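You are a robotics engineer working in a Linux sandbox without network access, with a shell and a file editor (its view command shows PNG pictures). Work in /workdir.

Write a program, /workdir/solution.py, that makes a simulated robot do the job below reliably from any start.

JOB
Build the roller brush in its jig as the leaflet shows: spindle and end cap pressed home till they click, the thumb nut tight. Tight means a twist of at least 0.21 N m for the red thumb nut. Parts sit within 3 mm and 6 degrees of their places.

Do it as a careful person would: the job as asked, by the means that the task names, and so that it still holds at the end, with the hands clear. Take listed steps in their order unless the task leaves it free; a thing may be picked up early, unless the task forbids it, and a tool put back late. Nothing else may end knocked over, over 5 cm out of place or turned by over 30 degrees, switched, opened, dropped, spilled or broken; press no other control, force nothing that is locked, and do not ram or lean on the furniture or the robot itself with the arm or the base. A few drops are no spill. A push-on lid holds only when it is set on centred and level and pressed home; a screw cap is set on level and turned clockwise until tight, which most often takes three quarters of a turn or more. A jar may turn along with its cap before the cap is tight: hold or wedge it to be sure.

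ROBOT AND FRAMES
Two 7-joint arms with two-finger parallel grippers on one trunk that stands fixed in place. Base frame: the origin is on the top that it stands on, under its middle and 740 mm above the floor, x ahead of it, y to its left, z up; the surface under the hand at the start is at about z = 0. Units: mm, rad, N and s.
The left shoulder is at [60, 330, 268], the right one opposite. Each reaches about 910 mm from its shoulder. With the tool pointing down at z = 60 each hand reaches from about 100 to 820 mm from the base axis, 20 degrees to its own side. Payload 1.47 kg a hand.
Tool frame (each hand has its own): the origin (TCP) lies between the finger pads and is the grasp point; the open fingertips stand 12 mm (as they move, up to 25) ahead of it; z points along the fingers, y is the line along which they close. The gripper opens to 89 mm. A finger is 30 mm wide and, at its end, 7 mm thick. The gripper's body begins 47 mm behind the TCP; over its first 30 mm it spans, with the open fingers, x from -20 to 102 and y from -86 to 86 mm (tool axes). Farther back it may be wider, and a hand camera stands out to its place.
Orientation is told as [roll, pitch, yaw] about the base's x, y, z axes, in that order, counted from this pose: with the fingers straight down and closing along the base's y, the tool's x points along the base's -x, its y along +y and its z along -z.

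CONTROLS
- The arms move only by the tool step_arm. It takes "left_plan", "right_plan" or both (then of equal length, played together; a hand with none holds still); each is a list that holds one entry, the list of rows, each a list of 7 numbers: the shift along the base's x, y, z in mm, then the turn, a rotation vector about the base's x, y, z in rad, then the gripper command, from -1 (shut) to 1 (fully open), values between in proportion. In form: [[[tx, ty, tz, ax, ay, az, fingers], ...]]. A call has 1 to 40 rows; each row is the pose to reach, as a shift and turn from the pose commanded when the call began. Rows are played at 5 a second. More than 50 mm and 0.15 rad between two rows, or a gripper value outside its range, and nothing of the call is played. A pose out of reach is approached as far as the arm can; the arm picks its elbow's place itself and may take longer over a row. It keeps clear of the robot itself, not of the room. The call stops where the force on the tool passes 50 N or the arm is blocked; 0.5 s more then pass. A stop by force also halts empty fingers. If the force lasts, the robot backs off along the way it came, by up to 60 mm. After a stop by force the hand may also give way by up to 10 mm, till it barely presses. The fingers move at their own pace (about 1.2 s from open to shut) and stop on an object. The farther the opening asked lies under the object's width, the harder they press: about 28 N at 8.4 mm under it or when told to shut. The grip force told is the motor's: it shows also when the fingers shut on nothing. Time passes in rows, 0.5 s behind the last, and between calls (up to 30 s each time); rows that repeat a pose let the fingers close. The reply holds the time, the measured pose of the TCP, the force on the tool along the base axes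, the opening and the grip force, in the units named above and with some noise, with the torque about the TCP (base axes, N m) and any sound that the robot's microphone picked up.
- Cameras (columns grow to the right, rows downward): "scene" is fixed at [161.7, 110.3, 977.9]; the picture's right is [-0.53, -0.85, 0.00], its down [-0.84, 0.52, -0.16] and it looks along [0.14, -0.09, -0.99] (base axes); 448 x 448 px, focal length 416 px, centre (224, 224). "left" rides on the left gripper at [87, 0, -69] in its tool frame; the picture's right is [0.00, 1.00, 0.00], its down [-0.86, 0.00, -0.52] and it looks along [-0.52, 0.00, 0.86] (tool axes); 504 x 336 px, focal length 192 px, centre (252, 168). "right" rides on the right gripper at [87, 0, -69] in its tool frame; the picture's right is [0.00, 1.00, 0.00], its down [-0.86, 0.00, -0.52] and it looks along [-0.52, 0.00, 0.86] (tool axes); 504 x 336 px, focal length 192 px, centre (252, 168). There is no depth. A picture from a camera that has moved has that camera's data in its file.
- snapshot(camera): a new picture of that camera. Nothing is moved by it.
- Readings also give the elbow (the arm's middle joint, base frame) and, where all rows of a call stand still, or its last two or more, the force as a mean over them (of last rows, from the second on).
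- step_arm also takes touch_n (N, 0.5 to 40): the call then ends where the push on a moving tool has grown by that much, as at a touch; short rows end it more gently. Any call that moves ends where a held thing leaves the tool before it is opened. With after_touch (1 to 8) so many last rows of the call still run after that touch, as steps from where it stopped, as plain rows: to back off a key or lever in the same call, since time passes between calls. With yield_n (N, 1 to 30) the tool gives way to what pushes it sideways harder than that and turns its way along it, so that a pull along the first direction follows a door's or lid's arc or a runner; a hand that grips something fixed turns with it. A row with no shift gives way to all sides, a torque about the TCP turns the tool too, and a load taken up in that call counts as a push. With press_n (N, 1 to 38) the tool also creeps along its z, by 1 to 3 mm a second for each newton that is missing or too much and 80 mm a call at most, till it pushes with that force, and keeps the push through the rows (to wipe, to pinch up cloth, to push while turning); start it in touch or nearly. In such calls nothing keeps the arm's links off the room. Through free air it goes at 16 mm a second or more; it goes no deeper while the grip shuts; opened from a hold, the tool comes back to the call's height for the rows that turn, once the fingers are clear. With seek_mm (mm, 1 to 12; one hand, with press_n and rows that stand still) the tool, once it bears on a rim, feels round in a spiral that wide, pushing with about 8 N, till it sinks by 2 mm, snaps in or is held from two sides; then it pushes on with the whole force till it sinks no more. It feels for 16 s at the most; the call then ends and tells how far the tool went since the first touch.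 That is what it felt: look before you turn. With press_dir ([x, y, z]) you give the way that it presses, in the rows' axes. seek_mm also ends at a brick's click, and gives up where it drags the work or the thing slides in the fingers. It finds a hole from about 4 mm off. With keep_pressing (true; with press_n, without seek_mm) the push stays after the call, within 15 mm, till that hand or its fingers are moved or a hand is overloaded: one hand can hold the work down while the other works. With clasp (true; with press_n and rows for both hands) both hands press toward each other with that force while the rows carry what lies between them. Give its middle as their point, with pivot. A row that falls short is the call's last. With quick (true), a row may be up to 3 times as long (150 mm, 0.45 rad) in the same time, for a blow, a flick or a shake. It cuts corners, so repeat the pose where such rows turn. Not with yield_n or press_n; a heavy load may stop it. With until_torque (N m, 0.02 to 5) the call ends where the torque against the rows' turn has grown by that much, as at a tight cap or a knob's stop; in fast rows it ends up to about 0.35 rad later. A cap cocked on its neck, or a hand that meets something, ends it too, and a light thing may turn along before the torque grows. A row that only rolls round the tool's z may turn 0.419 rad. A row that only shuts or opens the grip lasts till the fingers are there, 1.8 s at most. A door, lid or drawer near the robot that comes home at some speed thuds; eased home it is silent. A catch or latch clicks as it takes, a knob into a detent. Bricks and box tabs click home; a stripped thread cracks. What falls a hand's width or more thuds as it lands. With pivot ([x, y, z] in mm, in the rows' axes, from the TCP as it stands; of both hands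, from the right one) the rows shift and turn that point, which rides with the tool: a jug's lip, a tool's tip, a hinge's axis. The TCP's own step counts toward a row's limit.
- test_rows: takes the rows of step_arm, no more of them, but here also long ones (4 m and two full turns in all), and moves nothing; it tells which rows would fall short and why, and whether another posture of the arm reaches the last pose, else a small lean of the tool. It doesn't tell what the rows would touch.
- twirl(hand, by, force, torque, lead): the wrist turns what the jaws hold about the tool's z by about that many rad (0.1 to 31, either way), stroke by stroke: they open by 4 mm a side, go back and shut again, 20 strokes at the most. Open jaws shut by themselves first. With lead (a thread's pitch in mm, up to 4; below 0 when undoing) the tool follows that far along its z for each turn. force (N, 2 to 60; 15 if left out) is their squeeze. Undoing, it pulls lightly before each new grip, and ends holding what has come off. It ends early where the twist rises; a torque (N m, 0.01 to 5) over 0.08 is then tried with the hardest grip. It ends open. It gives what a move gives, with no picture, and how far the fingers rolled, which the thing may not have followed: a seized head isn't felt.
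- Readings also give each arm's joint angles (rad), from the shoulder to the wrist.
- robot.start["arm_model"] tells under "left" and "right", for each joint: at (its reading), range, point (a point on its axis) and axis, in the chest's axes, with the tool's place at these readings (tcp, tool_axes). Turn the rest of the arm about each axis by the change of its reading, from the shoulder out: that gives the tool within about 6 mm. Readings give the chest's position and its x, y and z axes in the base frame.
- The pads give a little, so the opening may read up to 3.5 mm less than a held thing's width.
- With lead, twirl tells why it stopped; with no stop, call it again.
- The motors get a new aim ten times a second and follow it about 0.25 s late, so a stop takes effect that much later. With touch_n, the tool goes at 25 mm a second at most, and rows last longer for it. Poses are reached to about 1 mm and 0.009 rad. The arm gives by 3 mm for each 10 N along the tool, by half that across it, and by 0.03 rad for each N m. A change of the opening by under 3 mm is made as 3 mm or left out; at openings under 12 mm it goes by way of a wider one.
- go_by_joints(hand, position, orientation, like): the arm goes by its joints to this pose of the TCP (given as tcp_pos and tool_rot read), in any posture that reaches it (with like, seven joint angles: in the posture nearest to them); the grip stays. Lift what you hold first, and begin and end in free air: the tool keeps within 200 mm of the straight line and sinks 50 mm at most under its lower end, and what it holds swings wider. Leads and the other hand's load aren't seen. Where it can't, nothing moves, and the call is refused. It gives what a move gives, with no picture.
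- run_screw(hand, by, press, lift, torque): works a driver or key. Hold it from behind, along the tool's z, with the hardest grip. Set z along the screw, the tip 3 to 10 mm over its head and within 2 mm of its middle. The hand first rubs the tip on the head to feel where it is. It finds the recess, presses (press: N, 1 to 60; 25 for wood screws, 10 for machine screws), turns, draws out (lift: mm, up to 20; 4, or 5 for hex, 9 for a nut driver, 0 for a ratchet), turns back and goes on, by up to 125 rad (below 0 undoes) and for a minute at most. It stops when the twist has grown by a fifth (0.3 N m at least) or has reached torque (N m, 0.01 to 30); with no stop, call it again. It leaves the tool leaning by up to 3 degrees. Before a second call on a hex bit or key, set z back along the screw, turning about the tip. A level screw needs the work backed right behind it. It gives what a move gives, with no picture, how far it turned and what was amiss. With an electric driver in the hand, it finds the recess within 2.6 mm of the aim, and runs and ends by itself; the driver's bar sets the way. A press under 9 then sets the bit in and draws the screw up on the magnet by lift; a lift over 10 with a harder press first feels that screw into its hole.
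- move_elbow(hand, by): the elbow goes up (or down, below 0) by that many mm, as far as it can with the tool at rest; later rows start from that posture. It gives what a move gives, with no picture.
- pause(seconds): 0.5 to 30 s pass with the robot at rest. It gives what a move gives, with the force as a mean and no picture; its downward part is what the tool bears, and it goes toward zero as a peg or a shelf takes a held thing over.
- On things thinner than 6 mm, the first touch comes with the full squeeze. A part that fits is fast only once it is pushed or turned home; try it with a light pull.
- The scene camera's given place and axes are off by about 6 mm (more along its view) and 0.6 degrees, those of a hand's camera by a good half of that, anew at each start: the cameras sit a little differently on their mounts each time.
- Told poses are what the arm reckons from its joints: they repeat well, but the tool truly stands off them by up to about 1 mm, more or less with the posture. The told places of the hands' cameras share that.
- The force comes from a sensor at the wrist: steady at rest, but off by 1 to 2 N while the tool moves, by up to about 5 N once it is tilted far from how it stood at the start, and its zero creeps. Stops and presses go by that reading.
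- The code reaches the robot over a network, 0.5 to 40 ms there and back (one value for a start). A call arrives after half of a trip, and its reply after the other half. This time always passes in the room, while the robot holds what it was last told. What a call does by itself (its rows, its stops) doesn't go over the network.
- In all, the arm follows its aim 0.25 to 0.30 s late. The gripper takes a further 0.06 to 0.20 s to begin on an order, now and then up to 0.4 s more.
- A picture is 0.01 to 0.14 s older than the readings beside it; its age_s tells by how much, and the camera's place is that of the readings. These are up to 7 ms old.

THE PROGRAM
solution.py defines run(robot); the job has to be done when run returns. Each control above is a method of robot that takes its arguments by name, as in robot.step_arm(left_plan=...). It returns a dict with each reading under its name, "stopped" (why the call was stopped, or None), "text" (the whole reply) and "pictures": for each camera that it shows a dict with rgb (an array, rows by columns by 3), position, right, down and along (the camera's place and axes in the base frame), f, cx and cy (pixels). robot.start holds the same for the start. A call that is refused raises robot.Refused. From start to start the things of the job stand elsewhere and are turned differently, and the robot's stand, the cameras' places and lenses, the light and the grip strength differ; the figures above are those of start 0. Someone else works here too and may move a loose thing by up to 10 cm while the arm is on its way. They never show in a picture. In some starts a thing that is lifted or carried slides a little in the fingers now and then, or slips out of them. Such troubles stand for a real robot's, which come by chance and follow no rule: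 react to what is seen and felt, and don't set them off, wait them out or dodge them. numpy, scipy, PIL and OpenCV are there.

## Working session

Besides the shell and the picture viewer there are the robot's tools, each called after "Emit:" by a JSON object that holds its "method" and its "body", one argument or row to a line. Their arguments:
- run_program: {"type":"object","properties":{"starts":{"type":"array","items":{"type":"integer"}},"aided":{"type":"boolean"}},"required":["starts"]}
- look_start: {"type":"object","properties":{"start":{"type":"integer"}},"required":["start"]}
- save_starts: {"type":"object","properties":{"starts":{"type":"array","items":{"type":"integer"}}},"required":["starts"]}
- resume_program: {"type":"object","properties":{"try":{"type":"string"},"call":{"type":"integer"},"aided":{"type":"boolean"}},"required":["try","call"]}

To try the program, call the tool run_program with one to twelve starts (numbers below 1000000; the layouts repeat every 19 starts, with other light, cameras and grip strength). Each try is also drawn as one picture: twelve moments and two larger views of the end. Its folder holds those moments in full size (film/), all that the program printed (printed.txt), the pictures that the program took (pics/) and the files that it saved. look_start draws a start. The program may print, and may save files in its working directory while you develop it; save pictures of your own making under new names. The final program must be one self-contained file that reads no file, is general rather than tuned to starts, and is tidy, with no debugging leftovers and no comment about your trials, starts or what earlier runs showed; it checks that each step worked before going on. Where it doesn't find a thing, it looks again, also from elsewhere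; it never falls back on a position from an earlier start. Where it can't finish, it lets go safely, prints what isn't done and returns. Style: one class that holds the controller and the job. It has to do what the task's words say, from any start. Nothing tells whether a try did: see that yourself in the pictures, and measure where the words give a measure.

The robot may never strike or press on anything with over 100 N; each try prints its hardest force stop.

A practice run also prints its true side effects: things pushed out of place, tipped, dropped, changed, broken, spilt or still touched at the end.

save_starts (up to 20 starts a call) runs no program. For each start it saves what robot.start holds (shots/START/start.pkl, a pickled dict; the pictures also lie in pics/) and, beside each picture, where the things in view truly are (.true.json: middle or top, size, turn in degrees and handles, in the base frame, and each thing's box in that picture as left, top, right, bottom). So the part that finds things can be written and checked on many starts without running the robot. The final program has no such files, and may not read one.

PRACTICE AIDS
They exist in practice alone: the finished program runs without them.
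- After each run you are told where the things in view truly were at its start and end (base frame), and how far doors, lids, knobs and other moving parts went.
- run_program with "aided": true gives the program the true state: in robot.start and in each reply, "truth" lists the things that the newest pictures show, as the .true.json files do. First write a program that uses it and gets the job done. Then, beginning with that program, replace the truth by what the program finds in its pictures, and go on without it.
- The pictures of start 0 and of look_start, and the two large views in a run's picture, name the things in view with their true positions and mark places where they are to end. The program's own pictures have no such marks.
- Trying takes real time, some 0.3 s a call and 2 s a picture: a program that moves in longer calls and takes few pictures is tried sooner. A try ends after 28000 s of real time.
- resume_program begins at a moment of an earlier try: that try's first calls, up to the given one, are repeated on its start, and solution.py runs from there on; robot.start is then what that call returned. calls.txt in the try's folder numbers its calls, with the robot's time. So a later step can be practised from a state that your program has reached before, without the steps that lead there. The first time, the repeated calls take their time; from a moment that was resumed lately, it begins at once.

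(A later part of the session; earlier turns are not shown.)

View /workdir/v/a.png

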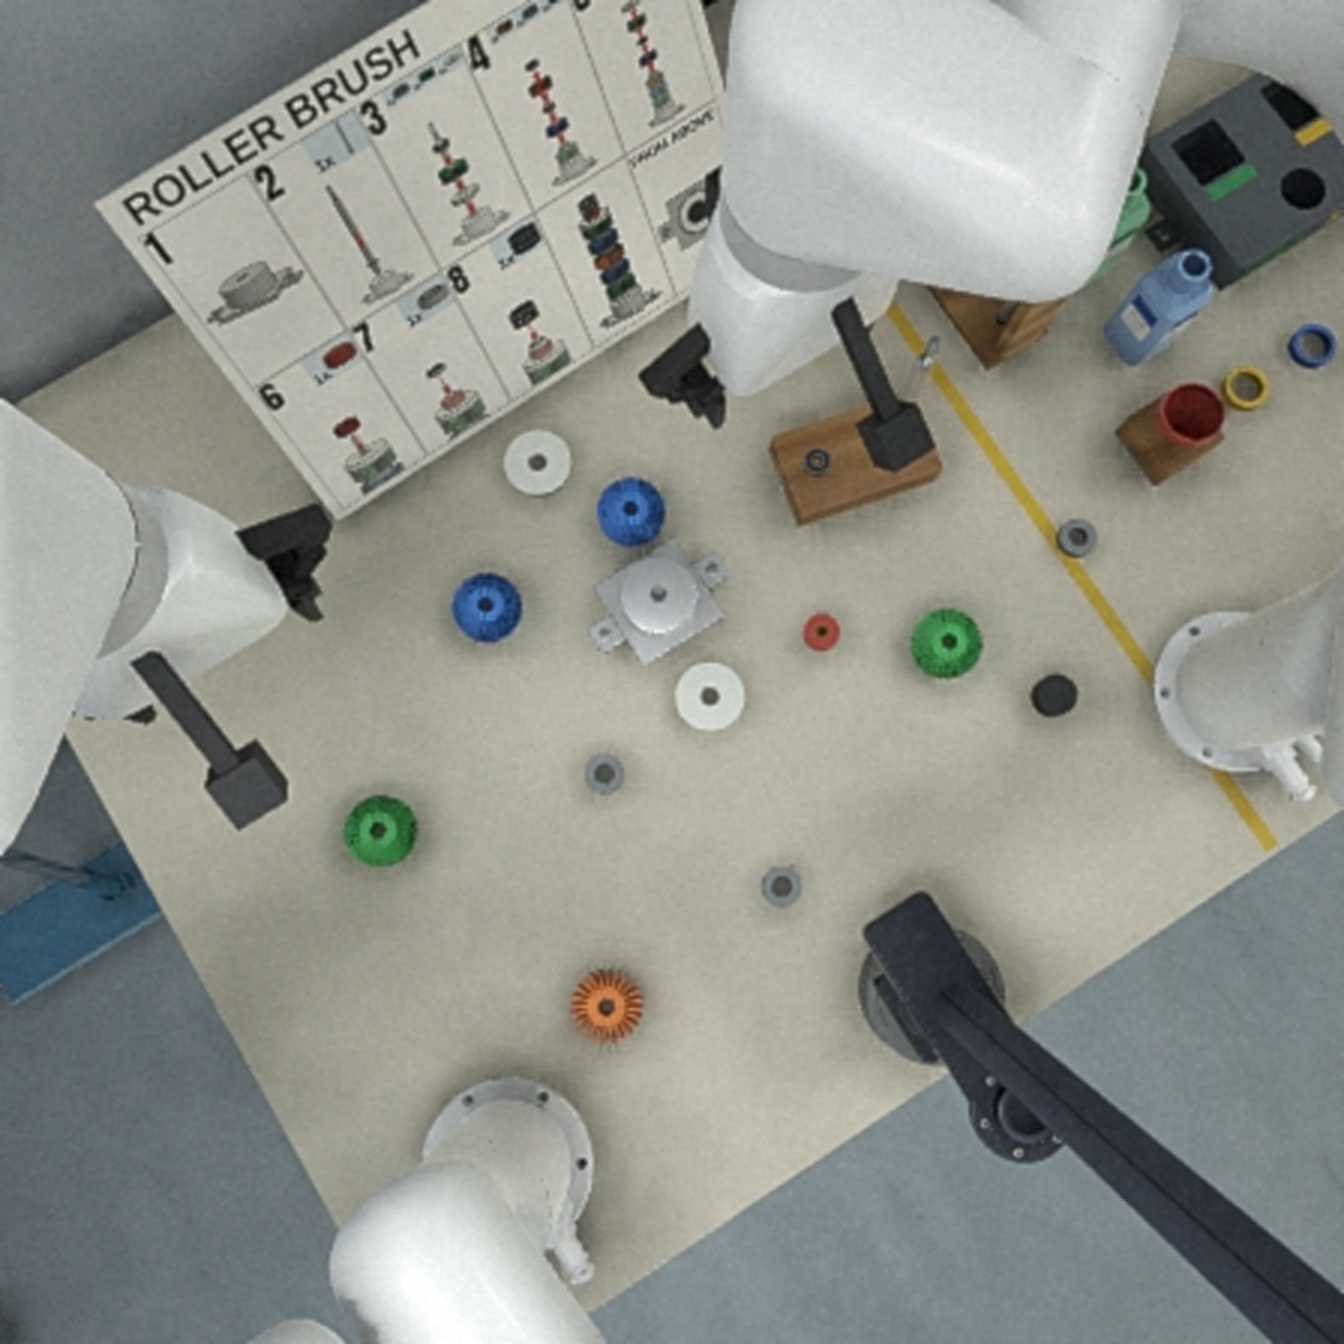

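View /workdir/v/m0.png

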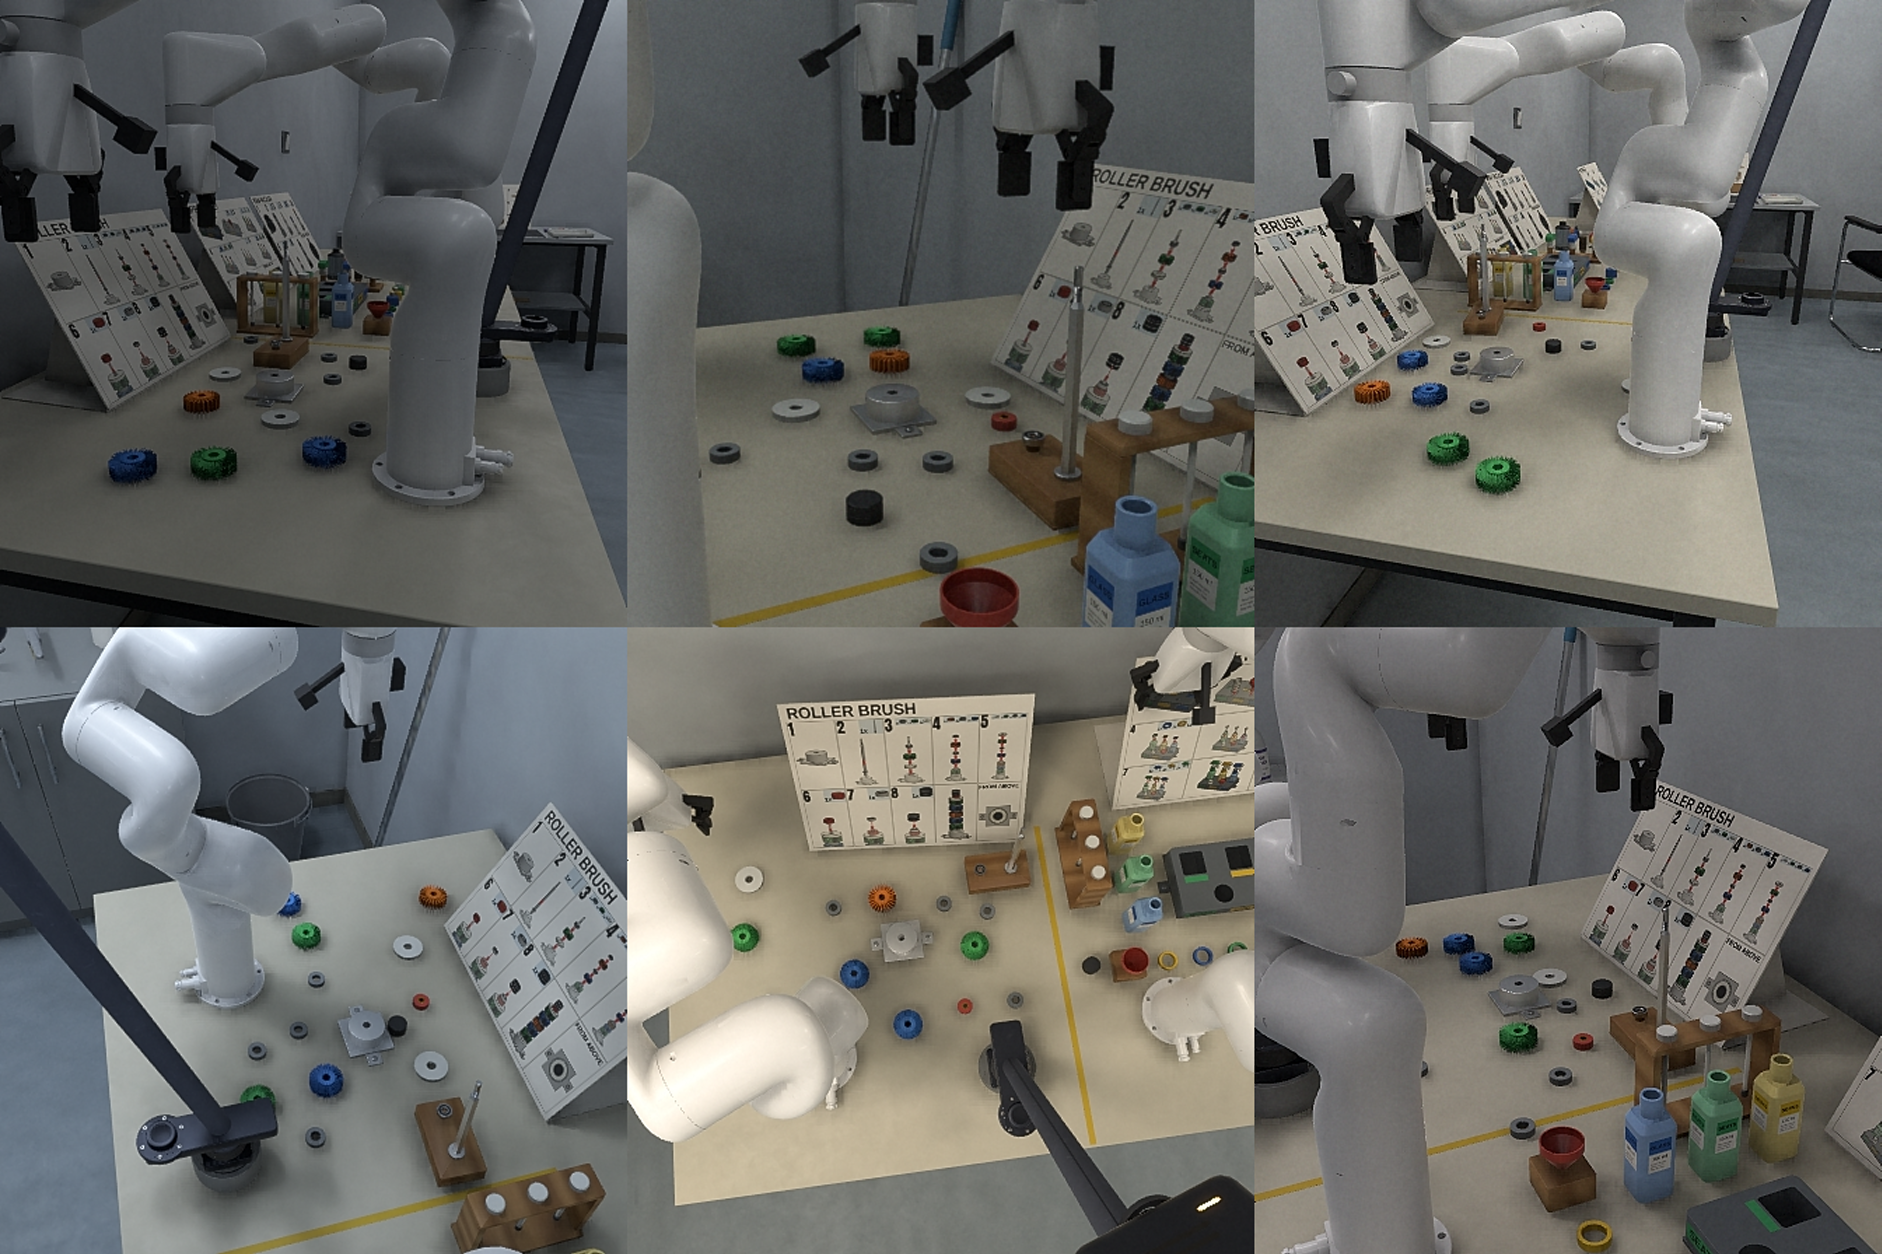

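View /workdir/v/m1.png

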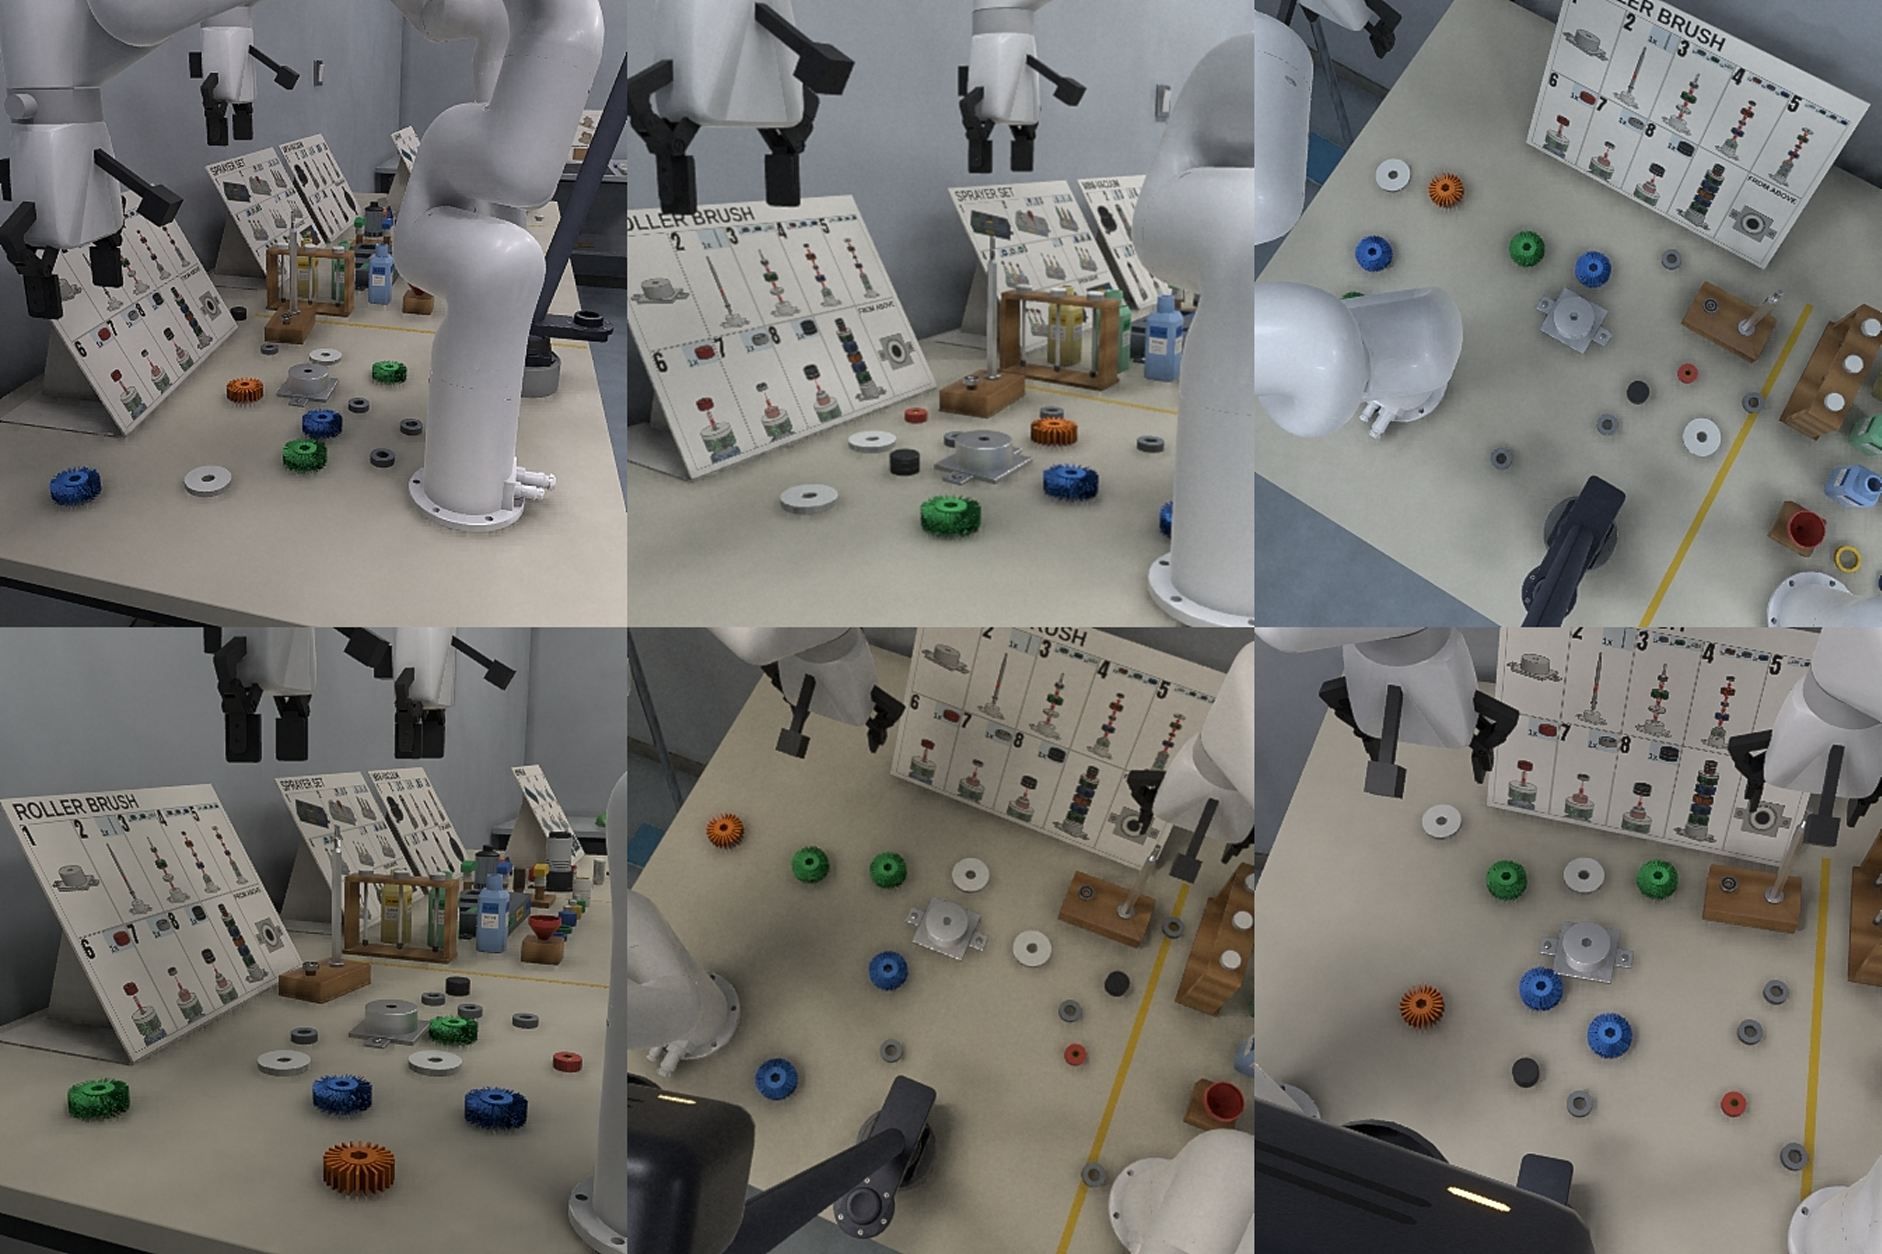

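View /workdir/v/m2.png

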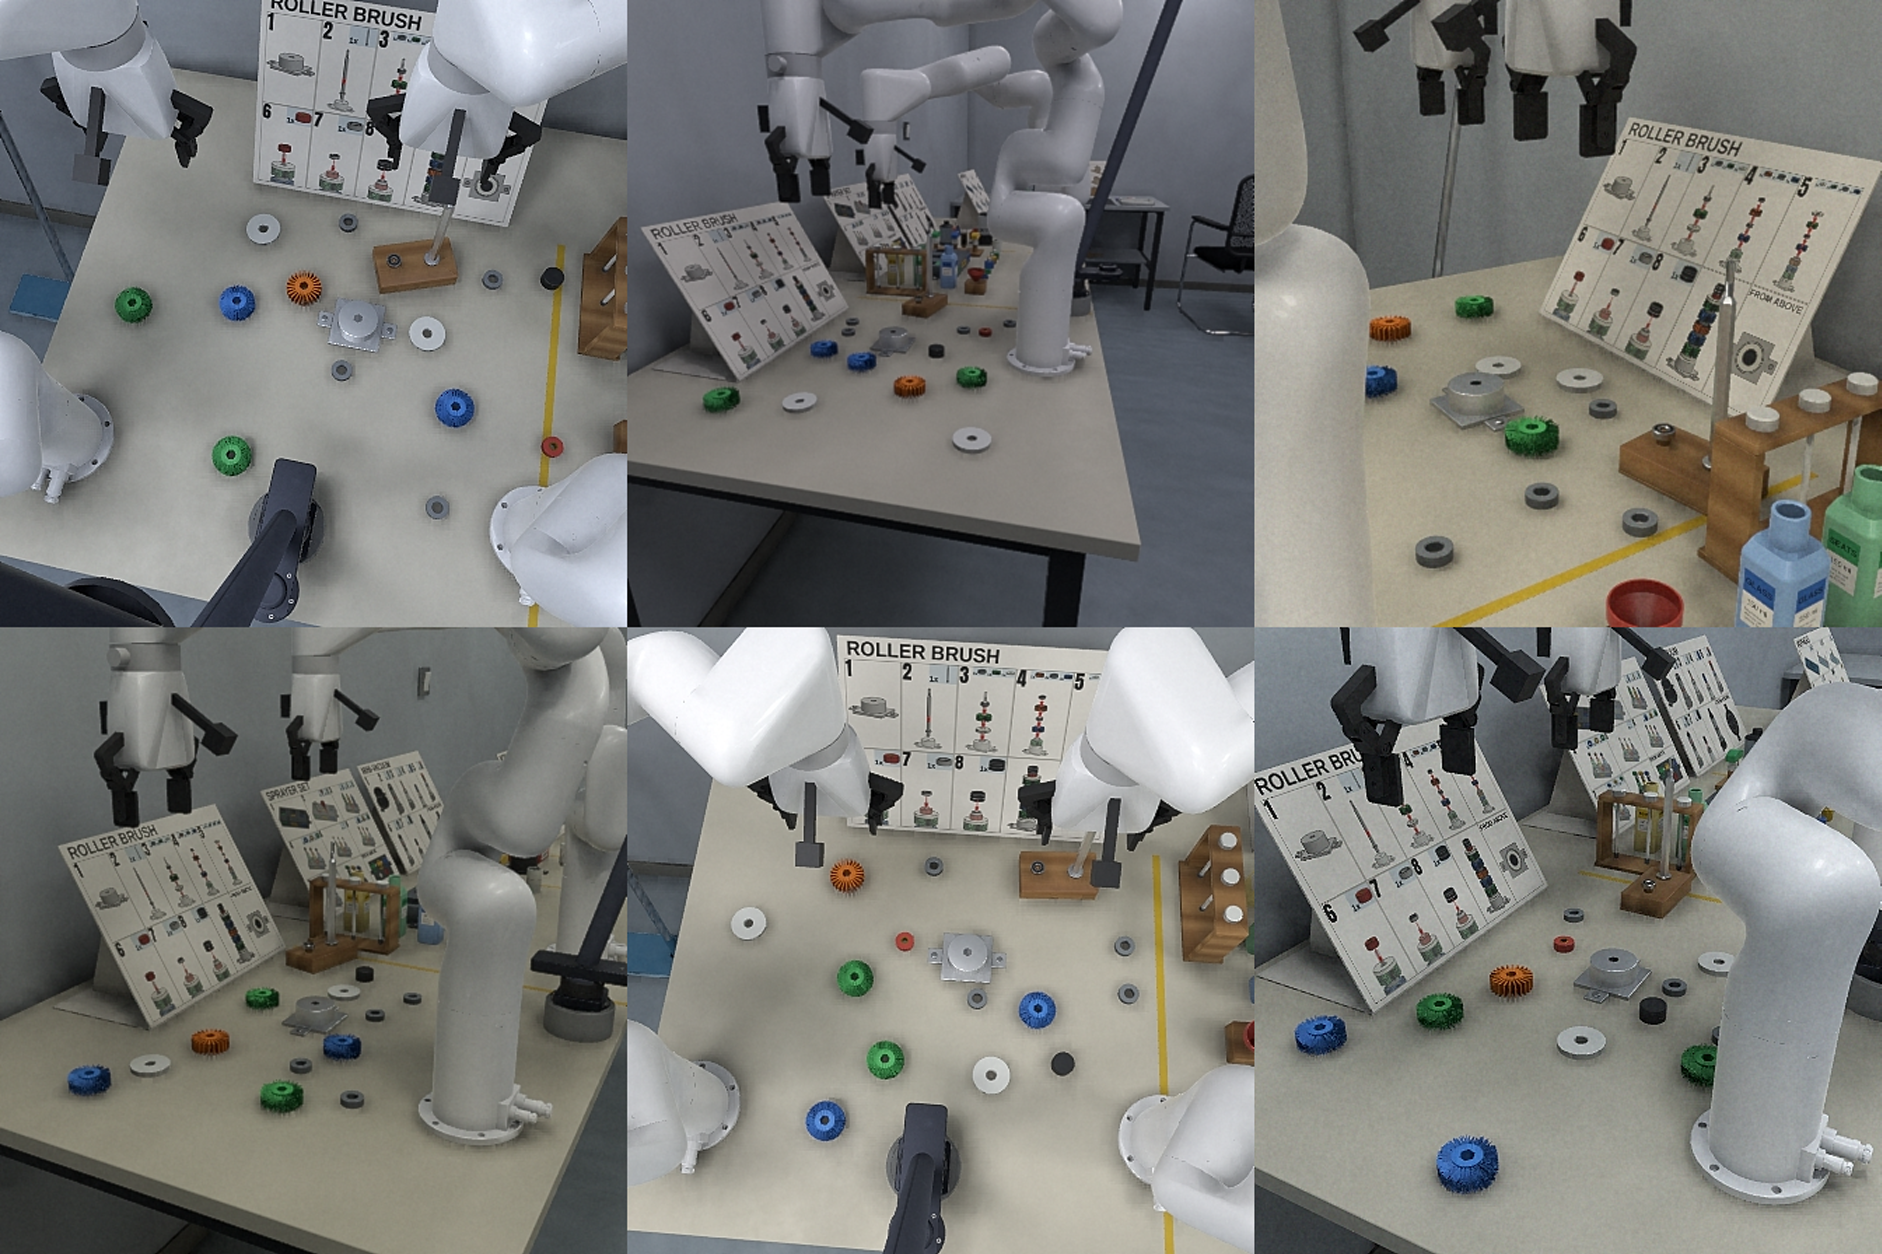

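```bash
cd /workdir; cat > util.py <<'E'
import pickle, cv2, numpy as np, json, glob
def L(s): return pickle.load(open(f'/workdir/shots/{s}/start.pkl','rb'))
def truth(s):
    out={}
    for c in ('scene','left','right'):
        for t in json.load(open(f'/workdir/shots/{s}/pics/000_{c}.true.json'))['things']:
            out[(t['name'],tuple(t['centre']))]=t
    return list(out.values())
E
python3 -c "
from util import *
for s in range(19):
    d=L(s)
    print(s,d['left_tcp_pos'],d['left_tool_rot'],d['right_tcp_pos'],d['right_tool_rot'],d['chest position'],d['pictures']['left']['f'],d['pictures']['right']['f'],d['pictures']['left']['rgb'].shape, d['arm_model']['left']['point'][0], d['arm_model']['right']['point'][0])
    T=truth(s)
    print('   ',len(T),'; '.join(f\"{t['name'].split()[0][:3]}{t['name'].split()[1][:3]} {t['centre'][0]:.0f},{t['centre'][1]:.0f},{t['foot_top_z'][0]:.0f}\" for t in sorted(T,key=lambda t:t['name'])))
for k in range(2):
  ims=[L(s)['pictures'][c]['rgb'] for s in range(k*6,k*6+6) for c in ('right','left')]
  m=np.vstack([np.hstack(ims[i*4:i*4+4]) for i in range(3)])
  cv2.imwrite(f'v/m{k}.png',m[:,:,::-1])
"
```

```text
0 [391.6, 246.9, 355.6] [0.0, -0.002, 0.0] [381.4, -88.5, 312.8] [0.0, 0.002, 0.0] [-0.0, -0.0, 268.0] 191.9 191.9 (336, 504, 3) [60.0, 330.0, 0.0] [60.0, -330.0, 0.0]
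    16 balbea 381,-149,36; blaend 131,-209,0; blubri 432,-10,0; blubri 427,127,0; bruspa 122,50,0; bruspa 225,-298,0; bruspa 267,118,0; bruspa 510,-108,0; bruspi 367,-207,6; grebri 210,-161,0; grebri 320,285,0; guadis 509,32,0; guadis 274,17,0; orafin 118,208,0; redthu 270,-84,0; spiblo 373,-183,0
1 [421.4, 459.9, 291.1] [0.0, 0.0, 0.0] [459.0, 60.3, 260.5] [0.0, 0.0, -0.002] [-0.1, 0.1, 268.1] 191.9 191.9 (336, 504, 3) [60.0, 330.0, 0.0] [60.0, -330.0, 0.0]
    16 balbea 353,-33,36; blaend 205,-51,0; blubri 185,312,0; blubri 391,401,0; bruspa 445,-161,0; bruspa 155,224,0; bruspa 233,36,0; bruspa 264,-81,0; bruspi 350,-93,6; diptub 472,-250,10; grebri 303,372,0; guadis 269,216,0; guadis 416,54,0; orafin 396,195,0; rolbru 600,32,0; spiblo 351,-68,0
2 [423.9, 185.8, 304.3] [0.0, 0.002, 0.002] [424.6, -183.4, 276.1] [0.0, 0.0, 0.002] [0.1, 0.1, 268.0] 191.9 191.9 (336, 504, 3) [60.0, 330.0, 0.0] [60.0, -330.0, 0.0]
    16 balbea 430,-178,36; blaend 258,-187,0; blubri 326,168,0; bruspa 290,-90,0; bruspa 168,-21,0; bruspa 287,-277,0; bruspa 356,-123,0; bruspi 430,-238,6; diptub 408,-350,10; diptub 465,-350,10; grebri 321,282,0; grebri 446,274,0; guadis 263,64,0; guadis 483,12,0; orafin 417,168,0; redthu 463,-63,0
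3 [341.1, 527.6, 277.6] [-0.002, 0.002, 0.002] [455.1, 83.6, 267.9] [0.002, 0.0, 0.002] [-0.1, -0.0, 267.9] 191.9 191.9 (336, 504, 3) [60.0, 330.0, 0.0] [60.0, -330.0, 0.0]
    16 balbea 455,-16,36; blaend 282,57,0; blubri 421,303,0; blubri 513,181,0; bruspa 220,25,0; bruspa 438,135,0; bruspa 419,193,0; bruspa 335,315,0; bruspi 466,-75,6; grebri 247,484,0; grebri 329,443,0; guadis 107,189,0; guadis 517,73,0; orafin 514,315,0; redthu 340,-54,0; spiblo 462,-50,0
4 [326.9, 470.4, 365.4] [-0.002, 0.002, 0.002] [549.6, -330.3, 357.0] [0.0, 0.0, -0.002] [-0.1, -0.2, 268.2] 191.9 191.9 (336, 504, 3) [60.0, 330.0, 0.0] [60.0, -330.0, 0.0]
    16 balbea 323,-23,36; blaend 314,159,0; blubri 201,483,0; blubri 172,87,0; bruspa 154,193,0; bruspa 210,291,0; bruspa 79,170,0; bruspa 132,0,0; bruspi 320,-83,6; diptub 422,-200,10; grebri 61,76,0; grebri 217,392,0; guadis 391,324,0; guadis 343,74,0; orafin 480,431,0; redthu 371,199,0
5 [422.8, 481.3, 262.9] [0.0, 0.0, 0.0] [549.6, -330.4, 263.0] [0.0, 0.0, -0.002] [0.1, -0.0, 268.0] 191.9 191.9 (336, 504, 3) [60.0, 330.0, 0.0] [60.0, -330.0, 0.0]
    16 balbea 370,-5,36; blaend 164,-189,0; blubri 99,167,0; blubri 206,256,0; bruspa 322,71,0; bruspa 296,-11,0; bruspa 342,284,0; bruspa 118,-37,0; bruspi 370,-65,6; diptub 422,-200,10; grebri 304,458,0; grebri 231,24,0; guadis 421,442,0; orafin 346,188,0; redthu 119,58,0; sprlea 569,-500,0
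6 [332.6, 321.8, 365.2] [0.0, 0.0, 0.0] [462.7, -28.3, 347.6] [-0.002, -0.005, 0.0] [0.1, -0.0, 268.0] 191.9 191.9 (336, 504, 3) [60.0, 330.0, 0.0] [60.0, -330.0, 0.0]
    16 balbea 478,-57,36; blaend 484,78,0; blubri 331,327,0; blubri 334,243,0; bruspa 416,58,0; bruspa 335,-111,0; bruspa 251,-194,0; bruspa 168,-19,0; bruspi 478,-117,6; diptub 465,-250,10; grebri 317,-4,0; grebri 426,287,0; guadis 453,391,0; guadis 429,154,0; orafin 253,344,0; redthu 396,-47,0
7 [418.9, 484.9, 259.9] [0.0, 0.0, 0.0] [463.3, 8.2, 361.7] [0.0, -0.002, 0.0] [0.1, -0.1, 267.8] 191.9 191.9 (336, 504, 3) [60.0, 330.0, 0.0] [60.0, -330.0, 0.0]
    16 balbea 409,-81,36; blaend 533,-158,0; blubri 482,445,0; blubri 256,226,0; bruspa 164,280,0; bruspa 417,-13,0; bruspa 223,151,0; bruspa 142,193,0; bruspi 414,-141,6; diptub 472,-250,10; grebri 201,36,0; grebri 254,309,0; guadis 348,385,0; guadis 316,-10,0; orafin 392,160,0; rolbru 598,114,0
8 [378.5, 517.9, 299.3] [0.0, -0.002, 0.0] [462.3, 12.8, 313.3] [0.0, -0.002, 0.0] [0.0, -0.1, 268.0] 191.9 191.9 (336, 504, 3) [60.0, 330.0, 0.0] [60.0, -330.0, 0.0]
    16 balbea 480,52,36; blaend 420,269,0; blubri 253,220,0; blubri 125,242,0; bruspa 381,21,0; bruspa 423,169,0; bruspa 237,58,0; bruspi 488,-8,6; diptub 465,-150,10; diptub 408,-150,10; diptub 522,-150,10; grebri 304,351,0; guadis 443,387,0; guadis 499,228,0; orafin 338,95,0; redthu 513,127,0
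9 [366.0, 526.0, 332.6] [0.0, 0.0, 0.0] [550.0, -330.8, 216.1] [-0.002, -0.002, -0.002] [-0.0, 0.1, 268.0] 191.9 191.9 (336, 504, 3) [60.0, 330.0, 0.0] [60.0, -330.0, 0.0]
    16 balbea 370,-5,36; blaend 212,25,0; blubri 197,474,0; blubri 342,174,0; bruspa 417,79,0; bruspa 32,148,0; bruspa 283,-126,0; bruspa 150,41,0; bruspi 370,-65,6; diptub 422,-200,10; grebri 108,449,0; grebri 320,276,0; guadis 321,521,0; guadis 202,-85,0; orafin 340,434,0; redthu 273,-24,0
10 [419.3, 195.9, 316.4] [0.0, 0.0, 0.0] [372.9, -121.3, 315.7] [0.0, 0.0, 0.0] [-0.1, -0.0, 268.0] 191.9 191.9 (336, 504, 3) [60.0, 330.0, 0.0] [60.0, -330.0, 0.0]
    16 balbea 503,-88,36; blaend 329,-175,0; blubri 202,199,0; blubri 336,223,0; bruspa 347,-120,0; bruspa 292,-87,0; bruspa 439,76,0; bruspa 223,-75,0; bruspi 490,-147,6; diptub 408,-350,10; grebri 532,319,0; grebri 289,6,0; guadis 425,158,0; guadis 284,98,0; orafin 273,349,0; redthu 160,48,0
11 [398.9, 235.0, 273.4] [0.0, 0.0, 0.002] [421.9, -188.3, 261.9] [-0.002, 0.0, 0.005] [-0.1, -0.1, 267.9] 191.9 191.9 (336, 504, 3) [60.0, 330.0, 0.0] [60.0, -330.0, 0.0]
    16 balbea 420,-105,36; blaend 321,-189,0; blubri 23,183,0; blubri 218,109,0; bruspa 69,-241,0; bruspa 261,-142,0; bruspa 434,-236,0; bruspa 116,60,0; bruspi 420,-165,6; diptub 415,-300,10; grebri 324,281,0; grebri 359,173,0; guadis 400,60,0; guadis 327,-63,0; orafin 327,423,0; redthu 206,-169,0
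12 [356.5, 160.5, 363.8] [0.0, 0.0, 0.0] [420.7, -192.7, 295.1] [0.0, 0.0, 0.002] [-0.2, 0.1, 268.1] 191.9 191.9 (336, 504, 3) [60.0, 330.0, 0.0] [60.0, -330.0, 0.0]
    16 balbea 470,-155,36; blaend 187,52,0; blubri 296,56,0; blubri 251,-38,0; bruspa 288,-205,0; bruspa 146,-268,0; bruspa 163,-17,0; bruspa 347,-232,0; bruspi 470,-215,6; diptub 408,-350,10; grebri 442,132,0; grebri 479,-65,0; guadis 520,240,0; guadis 470,33,0; orafin 246,195,0; redthu 195,-194,0
13 [326.9, 215.4, 365.9] [0.0, 0.0, 0.0] [378.5, -101.3, 351.2] [0.0, -0.002, 0.0] [-0.1, 0.0, 267.9] 191.9 191.9 (336, 504, 3) [60.0, 330.0, 0.0] [60.0, -330.0, 0.0]
    16 balbea 409,-77,36; blaend 443,-322,0; blubri 306,145,0; blubri 209,-200,0; bruspa 425,-233,0; bruspa 233,-30,0; bruspa 480,5,0; bruspa 67,-194,0; bruspi 429,-133,6; grebri 79,97,0; grebri 272,300,0; guadis 442,136,0; guadis 316,-146,0; orafin 351,51,0; redthu 181,-342,0; spiblo 421,-110,0
14 [417.1, 516.8, 329.0] [0.0, 0.001, 0.002] [456.5, 76.1, 266.1] [0.0, 0.0, 0.002] [-0.2, 0.0, 268.1] 191.9 191.9 (336, 504, 3) [60.0, 330.0, 0.0] [60.0, -330.0, 0.0]
    16 balbea 361,109,36; blaend 261,342,0; blubri 385,421,0; blubri 481,382,0; bruspa 135,143,0; bruspa 476,275,0; bruspa 231,206,0; bruspa 493,211,0; bruspi 348,50,6; diptub 465,-50,10; grebri 173,439,0; grebri 551,604,0; guadis 143,619,0; guadis 429,577,0; orafin 269,496,0; redthu 182,212,0
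15 [426.8, 178.6, 296.8] [0.0, 0.0, 0.001] [360.6, -151.4, 315.2] [0.0, 0.0, 0.002] [0.0, -0.1, 268.0] 191.9 191.9 (336, 504, 3) [60.0, 330.0, 0.0] [60.0, -330.0, 0.0]
    16 balbea 445,-200,36; blubri 188,165,0; blubri 285,116,0; bruspa 468,-74,0; bruspa 367,-264,0; bruspa 320,-184,0; bruspa 205,-207,0; bruspi 456,-259,6; diptub 408,-350,10; diptub 465,-350,10; grebri 367,-92,0; grebri 502,278,0; guadis 430,85,0; guadis 490,2,0; orafin 368,262,0; spiblo 451,-234,0
16 [415.2, 454.5, 365.0] [0.0, 0.0, 0.0] [461.5, -30.7, 352.8] [0.0, 0.0, -0.002] [-0.1, 0.1, 268.0] 191.9 191.9 (336, 504, 3) [60.0, 330.0, 0.0] [60.0, -330.0, 0.0]
    16 balbea 483,-50,36; blaend 368,-39,0; blubri 520,483,0; blubri 275,241,0; bruspa 203,363,0; bruspa 303,312,0; bruspa 284,108,0; bruspa 258,16,0; bruspi 466,-108,6; diptub 465,-200,10; diptub 408,-200,10; grebri 280,404,0; grebri 465,141,0; guadis 484,405,0; guadis 368,43,0; orafin 448,314,0
17 [369.2, 131.0, 303.9] [0.0, 0.0, 0.002] [356.5, -163.1, 330.3] [0.0, 0.0, 0.0] [0.1, 0.1, 268.1] 191.9 191.9 (336, 504, 3) [60.0, 330.0, 0.0] [60.0, -330.0, 0.0]
    16 balbea 453,-139,36; blaend 157,-188,0; blubri 51,143,0; blubri 234,-149,0; bruspa 460,23,0; bruspa 270,-285,0; bruspa 346,-280,0; bruspa 246,-59,0; bruspi 456,-199,6; diptub 358,-400,10; grebri 143,68,0; grebri 262,126,0; guadis 340,302,0; guadis 133,-86,0; orafin 431,158,0; redthu 328,57,0
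18 [356.2, 397.9, 332.1] [0.0, 0.0, 0.0] [388.7, 45.4, 294.4] [0.0, 0.0, -0.002] [0.1, -0.1, 267.9] 191.9 191.9 (336, 504, 3) [60.0, 330.0, 0.0] [60.0, -330.0, 0.0]
    16 balbea 354,-108,36; blaend 233,166,0; blubri 282,475,0; blubri 539,387,0; bruspa 231,99,0; bruspa 143,171,0; bruspa 436,-24,0; bruspi 353,-168,6; grebri 142,238,0; grebri 451,286,0; guadis 281,257,0; guadis 202,13,0; orafin 414,188,0; redthu 405,65,0; rolbru 619,110,0; spiblo 354,-143,0
```

View /workdir/v/m0.png

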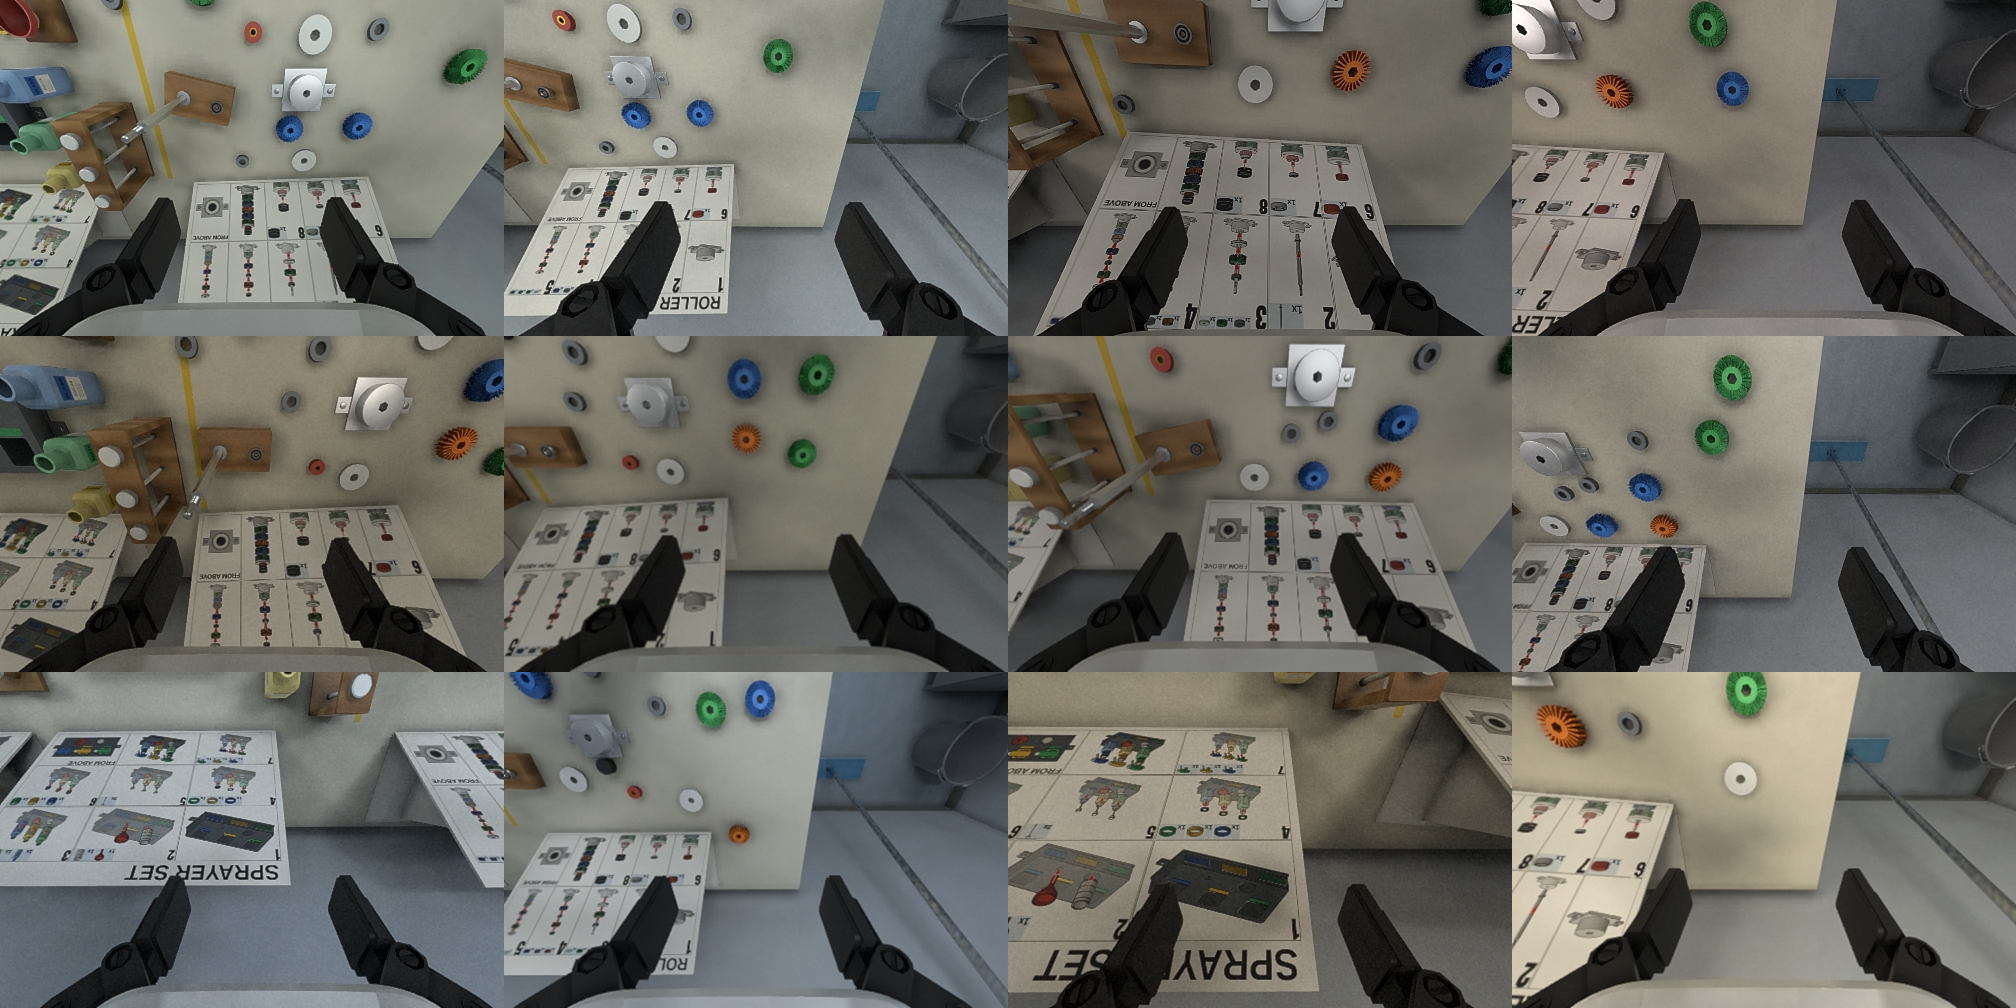

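```bash
cd /workdir; cat > base.py <<'E'
import numpy as np, cv2, pickle, math
from scipy.spatial.transform import Rotation as Rot
R0=np.diag([-1.,1,-1])
def rot(roll=0,pitch=0,yaw=0): return Rot.from_euler('xyz',[roll,pitch,yaw]).as_matrix()@R0
class B:
    def __init__(s,robot):
        s.r=robot; s.last=dict(robot.start); s.g={'left':1.,'right':1.}; s.shots=[]
    def upd(s,o):
        s.last.update(o); return o
    def pose(s,h):
        return np.array(s.last[h+'_tcp_pos'],float), rot(*s.last[h+'_tool_rot'])
    def step(s,h,rows,**k):
        o=s.upd(s.r.step_arm(**{h+'_plan':[[list(map(float,r)) for r in rows]]},**k))
        return o
    def move(s,h,p,R=None,g=None,v=40,w=0.14,hold=0,**k):
        if g is not None: s.g[h]=g
        p0,Ra=s.pose(h)
        if R is None: R=Ra
        d=np.array(p,float)-p0; rv=Rot.from_matrix(R@Ra.T).as_rotvec()
        n=max(1,int(np.ceil(max(np.linalg.norm(d)/v,np.linalg.norm(rv)/w))))
        rows=[[*(d*i/n),*(rv*i/n),s.g[h]] for i in range(1,n+1)]
        rows+=[rows[-1]]*hold
        o=s.step(h,rows,**k)
        if o['stopped']: print('STOP',o['stopped'])
        return o
    def snap(s,h,tag=''):
        o=s.r.snapshot(camera=h)
        p=o['pictures'][h]
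        s.shots.append(dict(tag=tag,cam=h,pic=p,state={k:v for k,v in s.last.items() if k!='pictures'},truth=o.get('truth')))
        return p
    def save(s):
        pickle.dump(s.shots,open('shots.pkl','wb'))
E
cat > e1.py <<'E'
def run(robot):
    b=B(robot)
    print([t for t in robot.start['truth']])
    h='right'
    o=b.move('left',[300,400,330])
    print(o['text']); print(o.keys(), o['pictures'].keys())
    o=b.move(h,[480,0,320],rot(0,-0.5,0))
    print(o['text'])
    b.snap(h,'leaf0')
    for y in (130,40,-60):
        b.move(h,[520,y,250],rot(0,-0.5,0)); b.snap(h,'leaf')
    for y in (-60,40,130):
        b.move(h,[490,y,130],rot(0,-0.5,0)); b.snap(h,'leaf')
    b.move(h,[400,30,150],rot()); b.snap(h,'jig')
    b.move(h,[400,30,70],rot()); b.snap(h,'jig')
    b.move(h,[360,30,70],rot()); b.snap(h,'jig')
    b.move(h,[360,30,300],rot())
    b.move(h,[367,-207,300],rot()); b.snap(h,'spindle')
    b.move(h,[367,-207,240],rot()); b.snap(h,'spindle')
    b.move(h,[367,-207,200],rot()); b.snap(h,'spindle')
    b.move(h,[367,-207,260],rot());
    b.move(h,[310,-207,260],rot(0,-0.6,0));b.snap(h,'spindle')
    b.move(h,[310,-207,160],rot(0,-0.6,0));b.snap(h,'spindle')
    b.move(h,[310,-207,80],rot(0,-0.6,0));b.snap(h,'spindle')
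    b.move(h,[310,-207,280],rot(0,0,0))
    b.move(h,[310,-84,280],rot(0,0,0))
    b.move(h,[300,-84,40],rot(0,0,0));b.snap(h,'nut')
    b.move(h,[240,-161,50],rot(0,0,0));b.snap(h,'green')
    b.move(h,[240,-161,200],rot(0,0,0))
    print(b.last['text'])
    b.save()
E
cat base.py e1.py > solution.py
```

```text
(no output)
```

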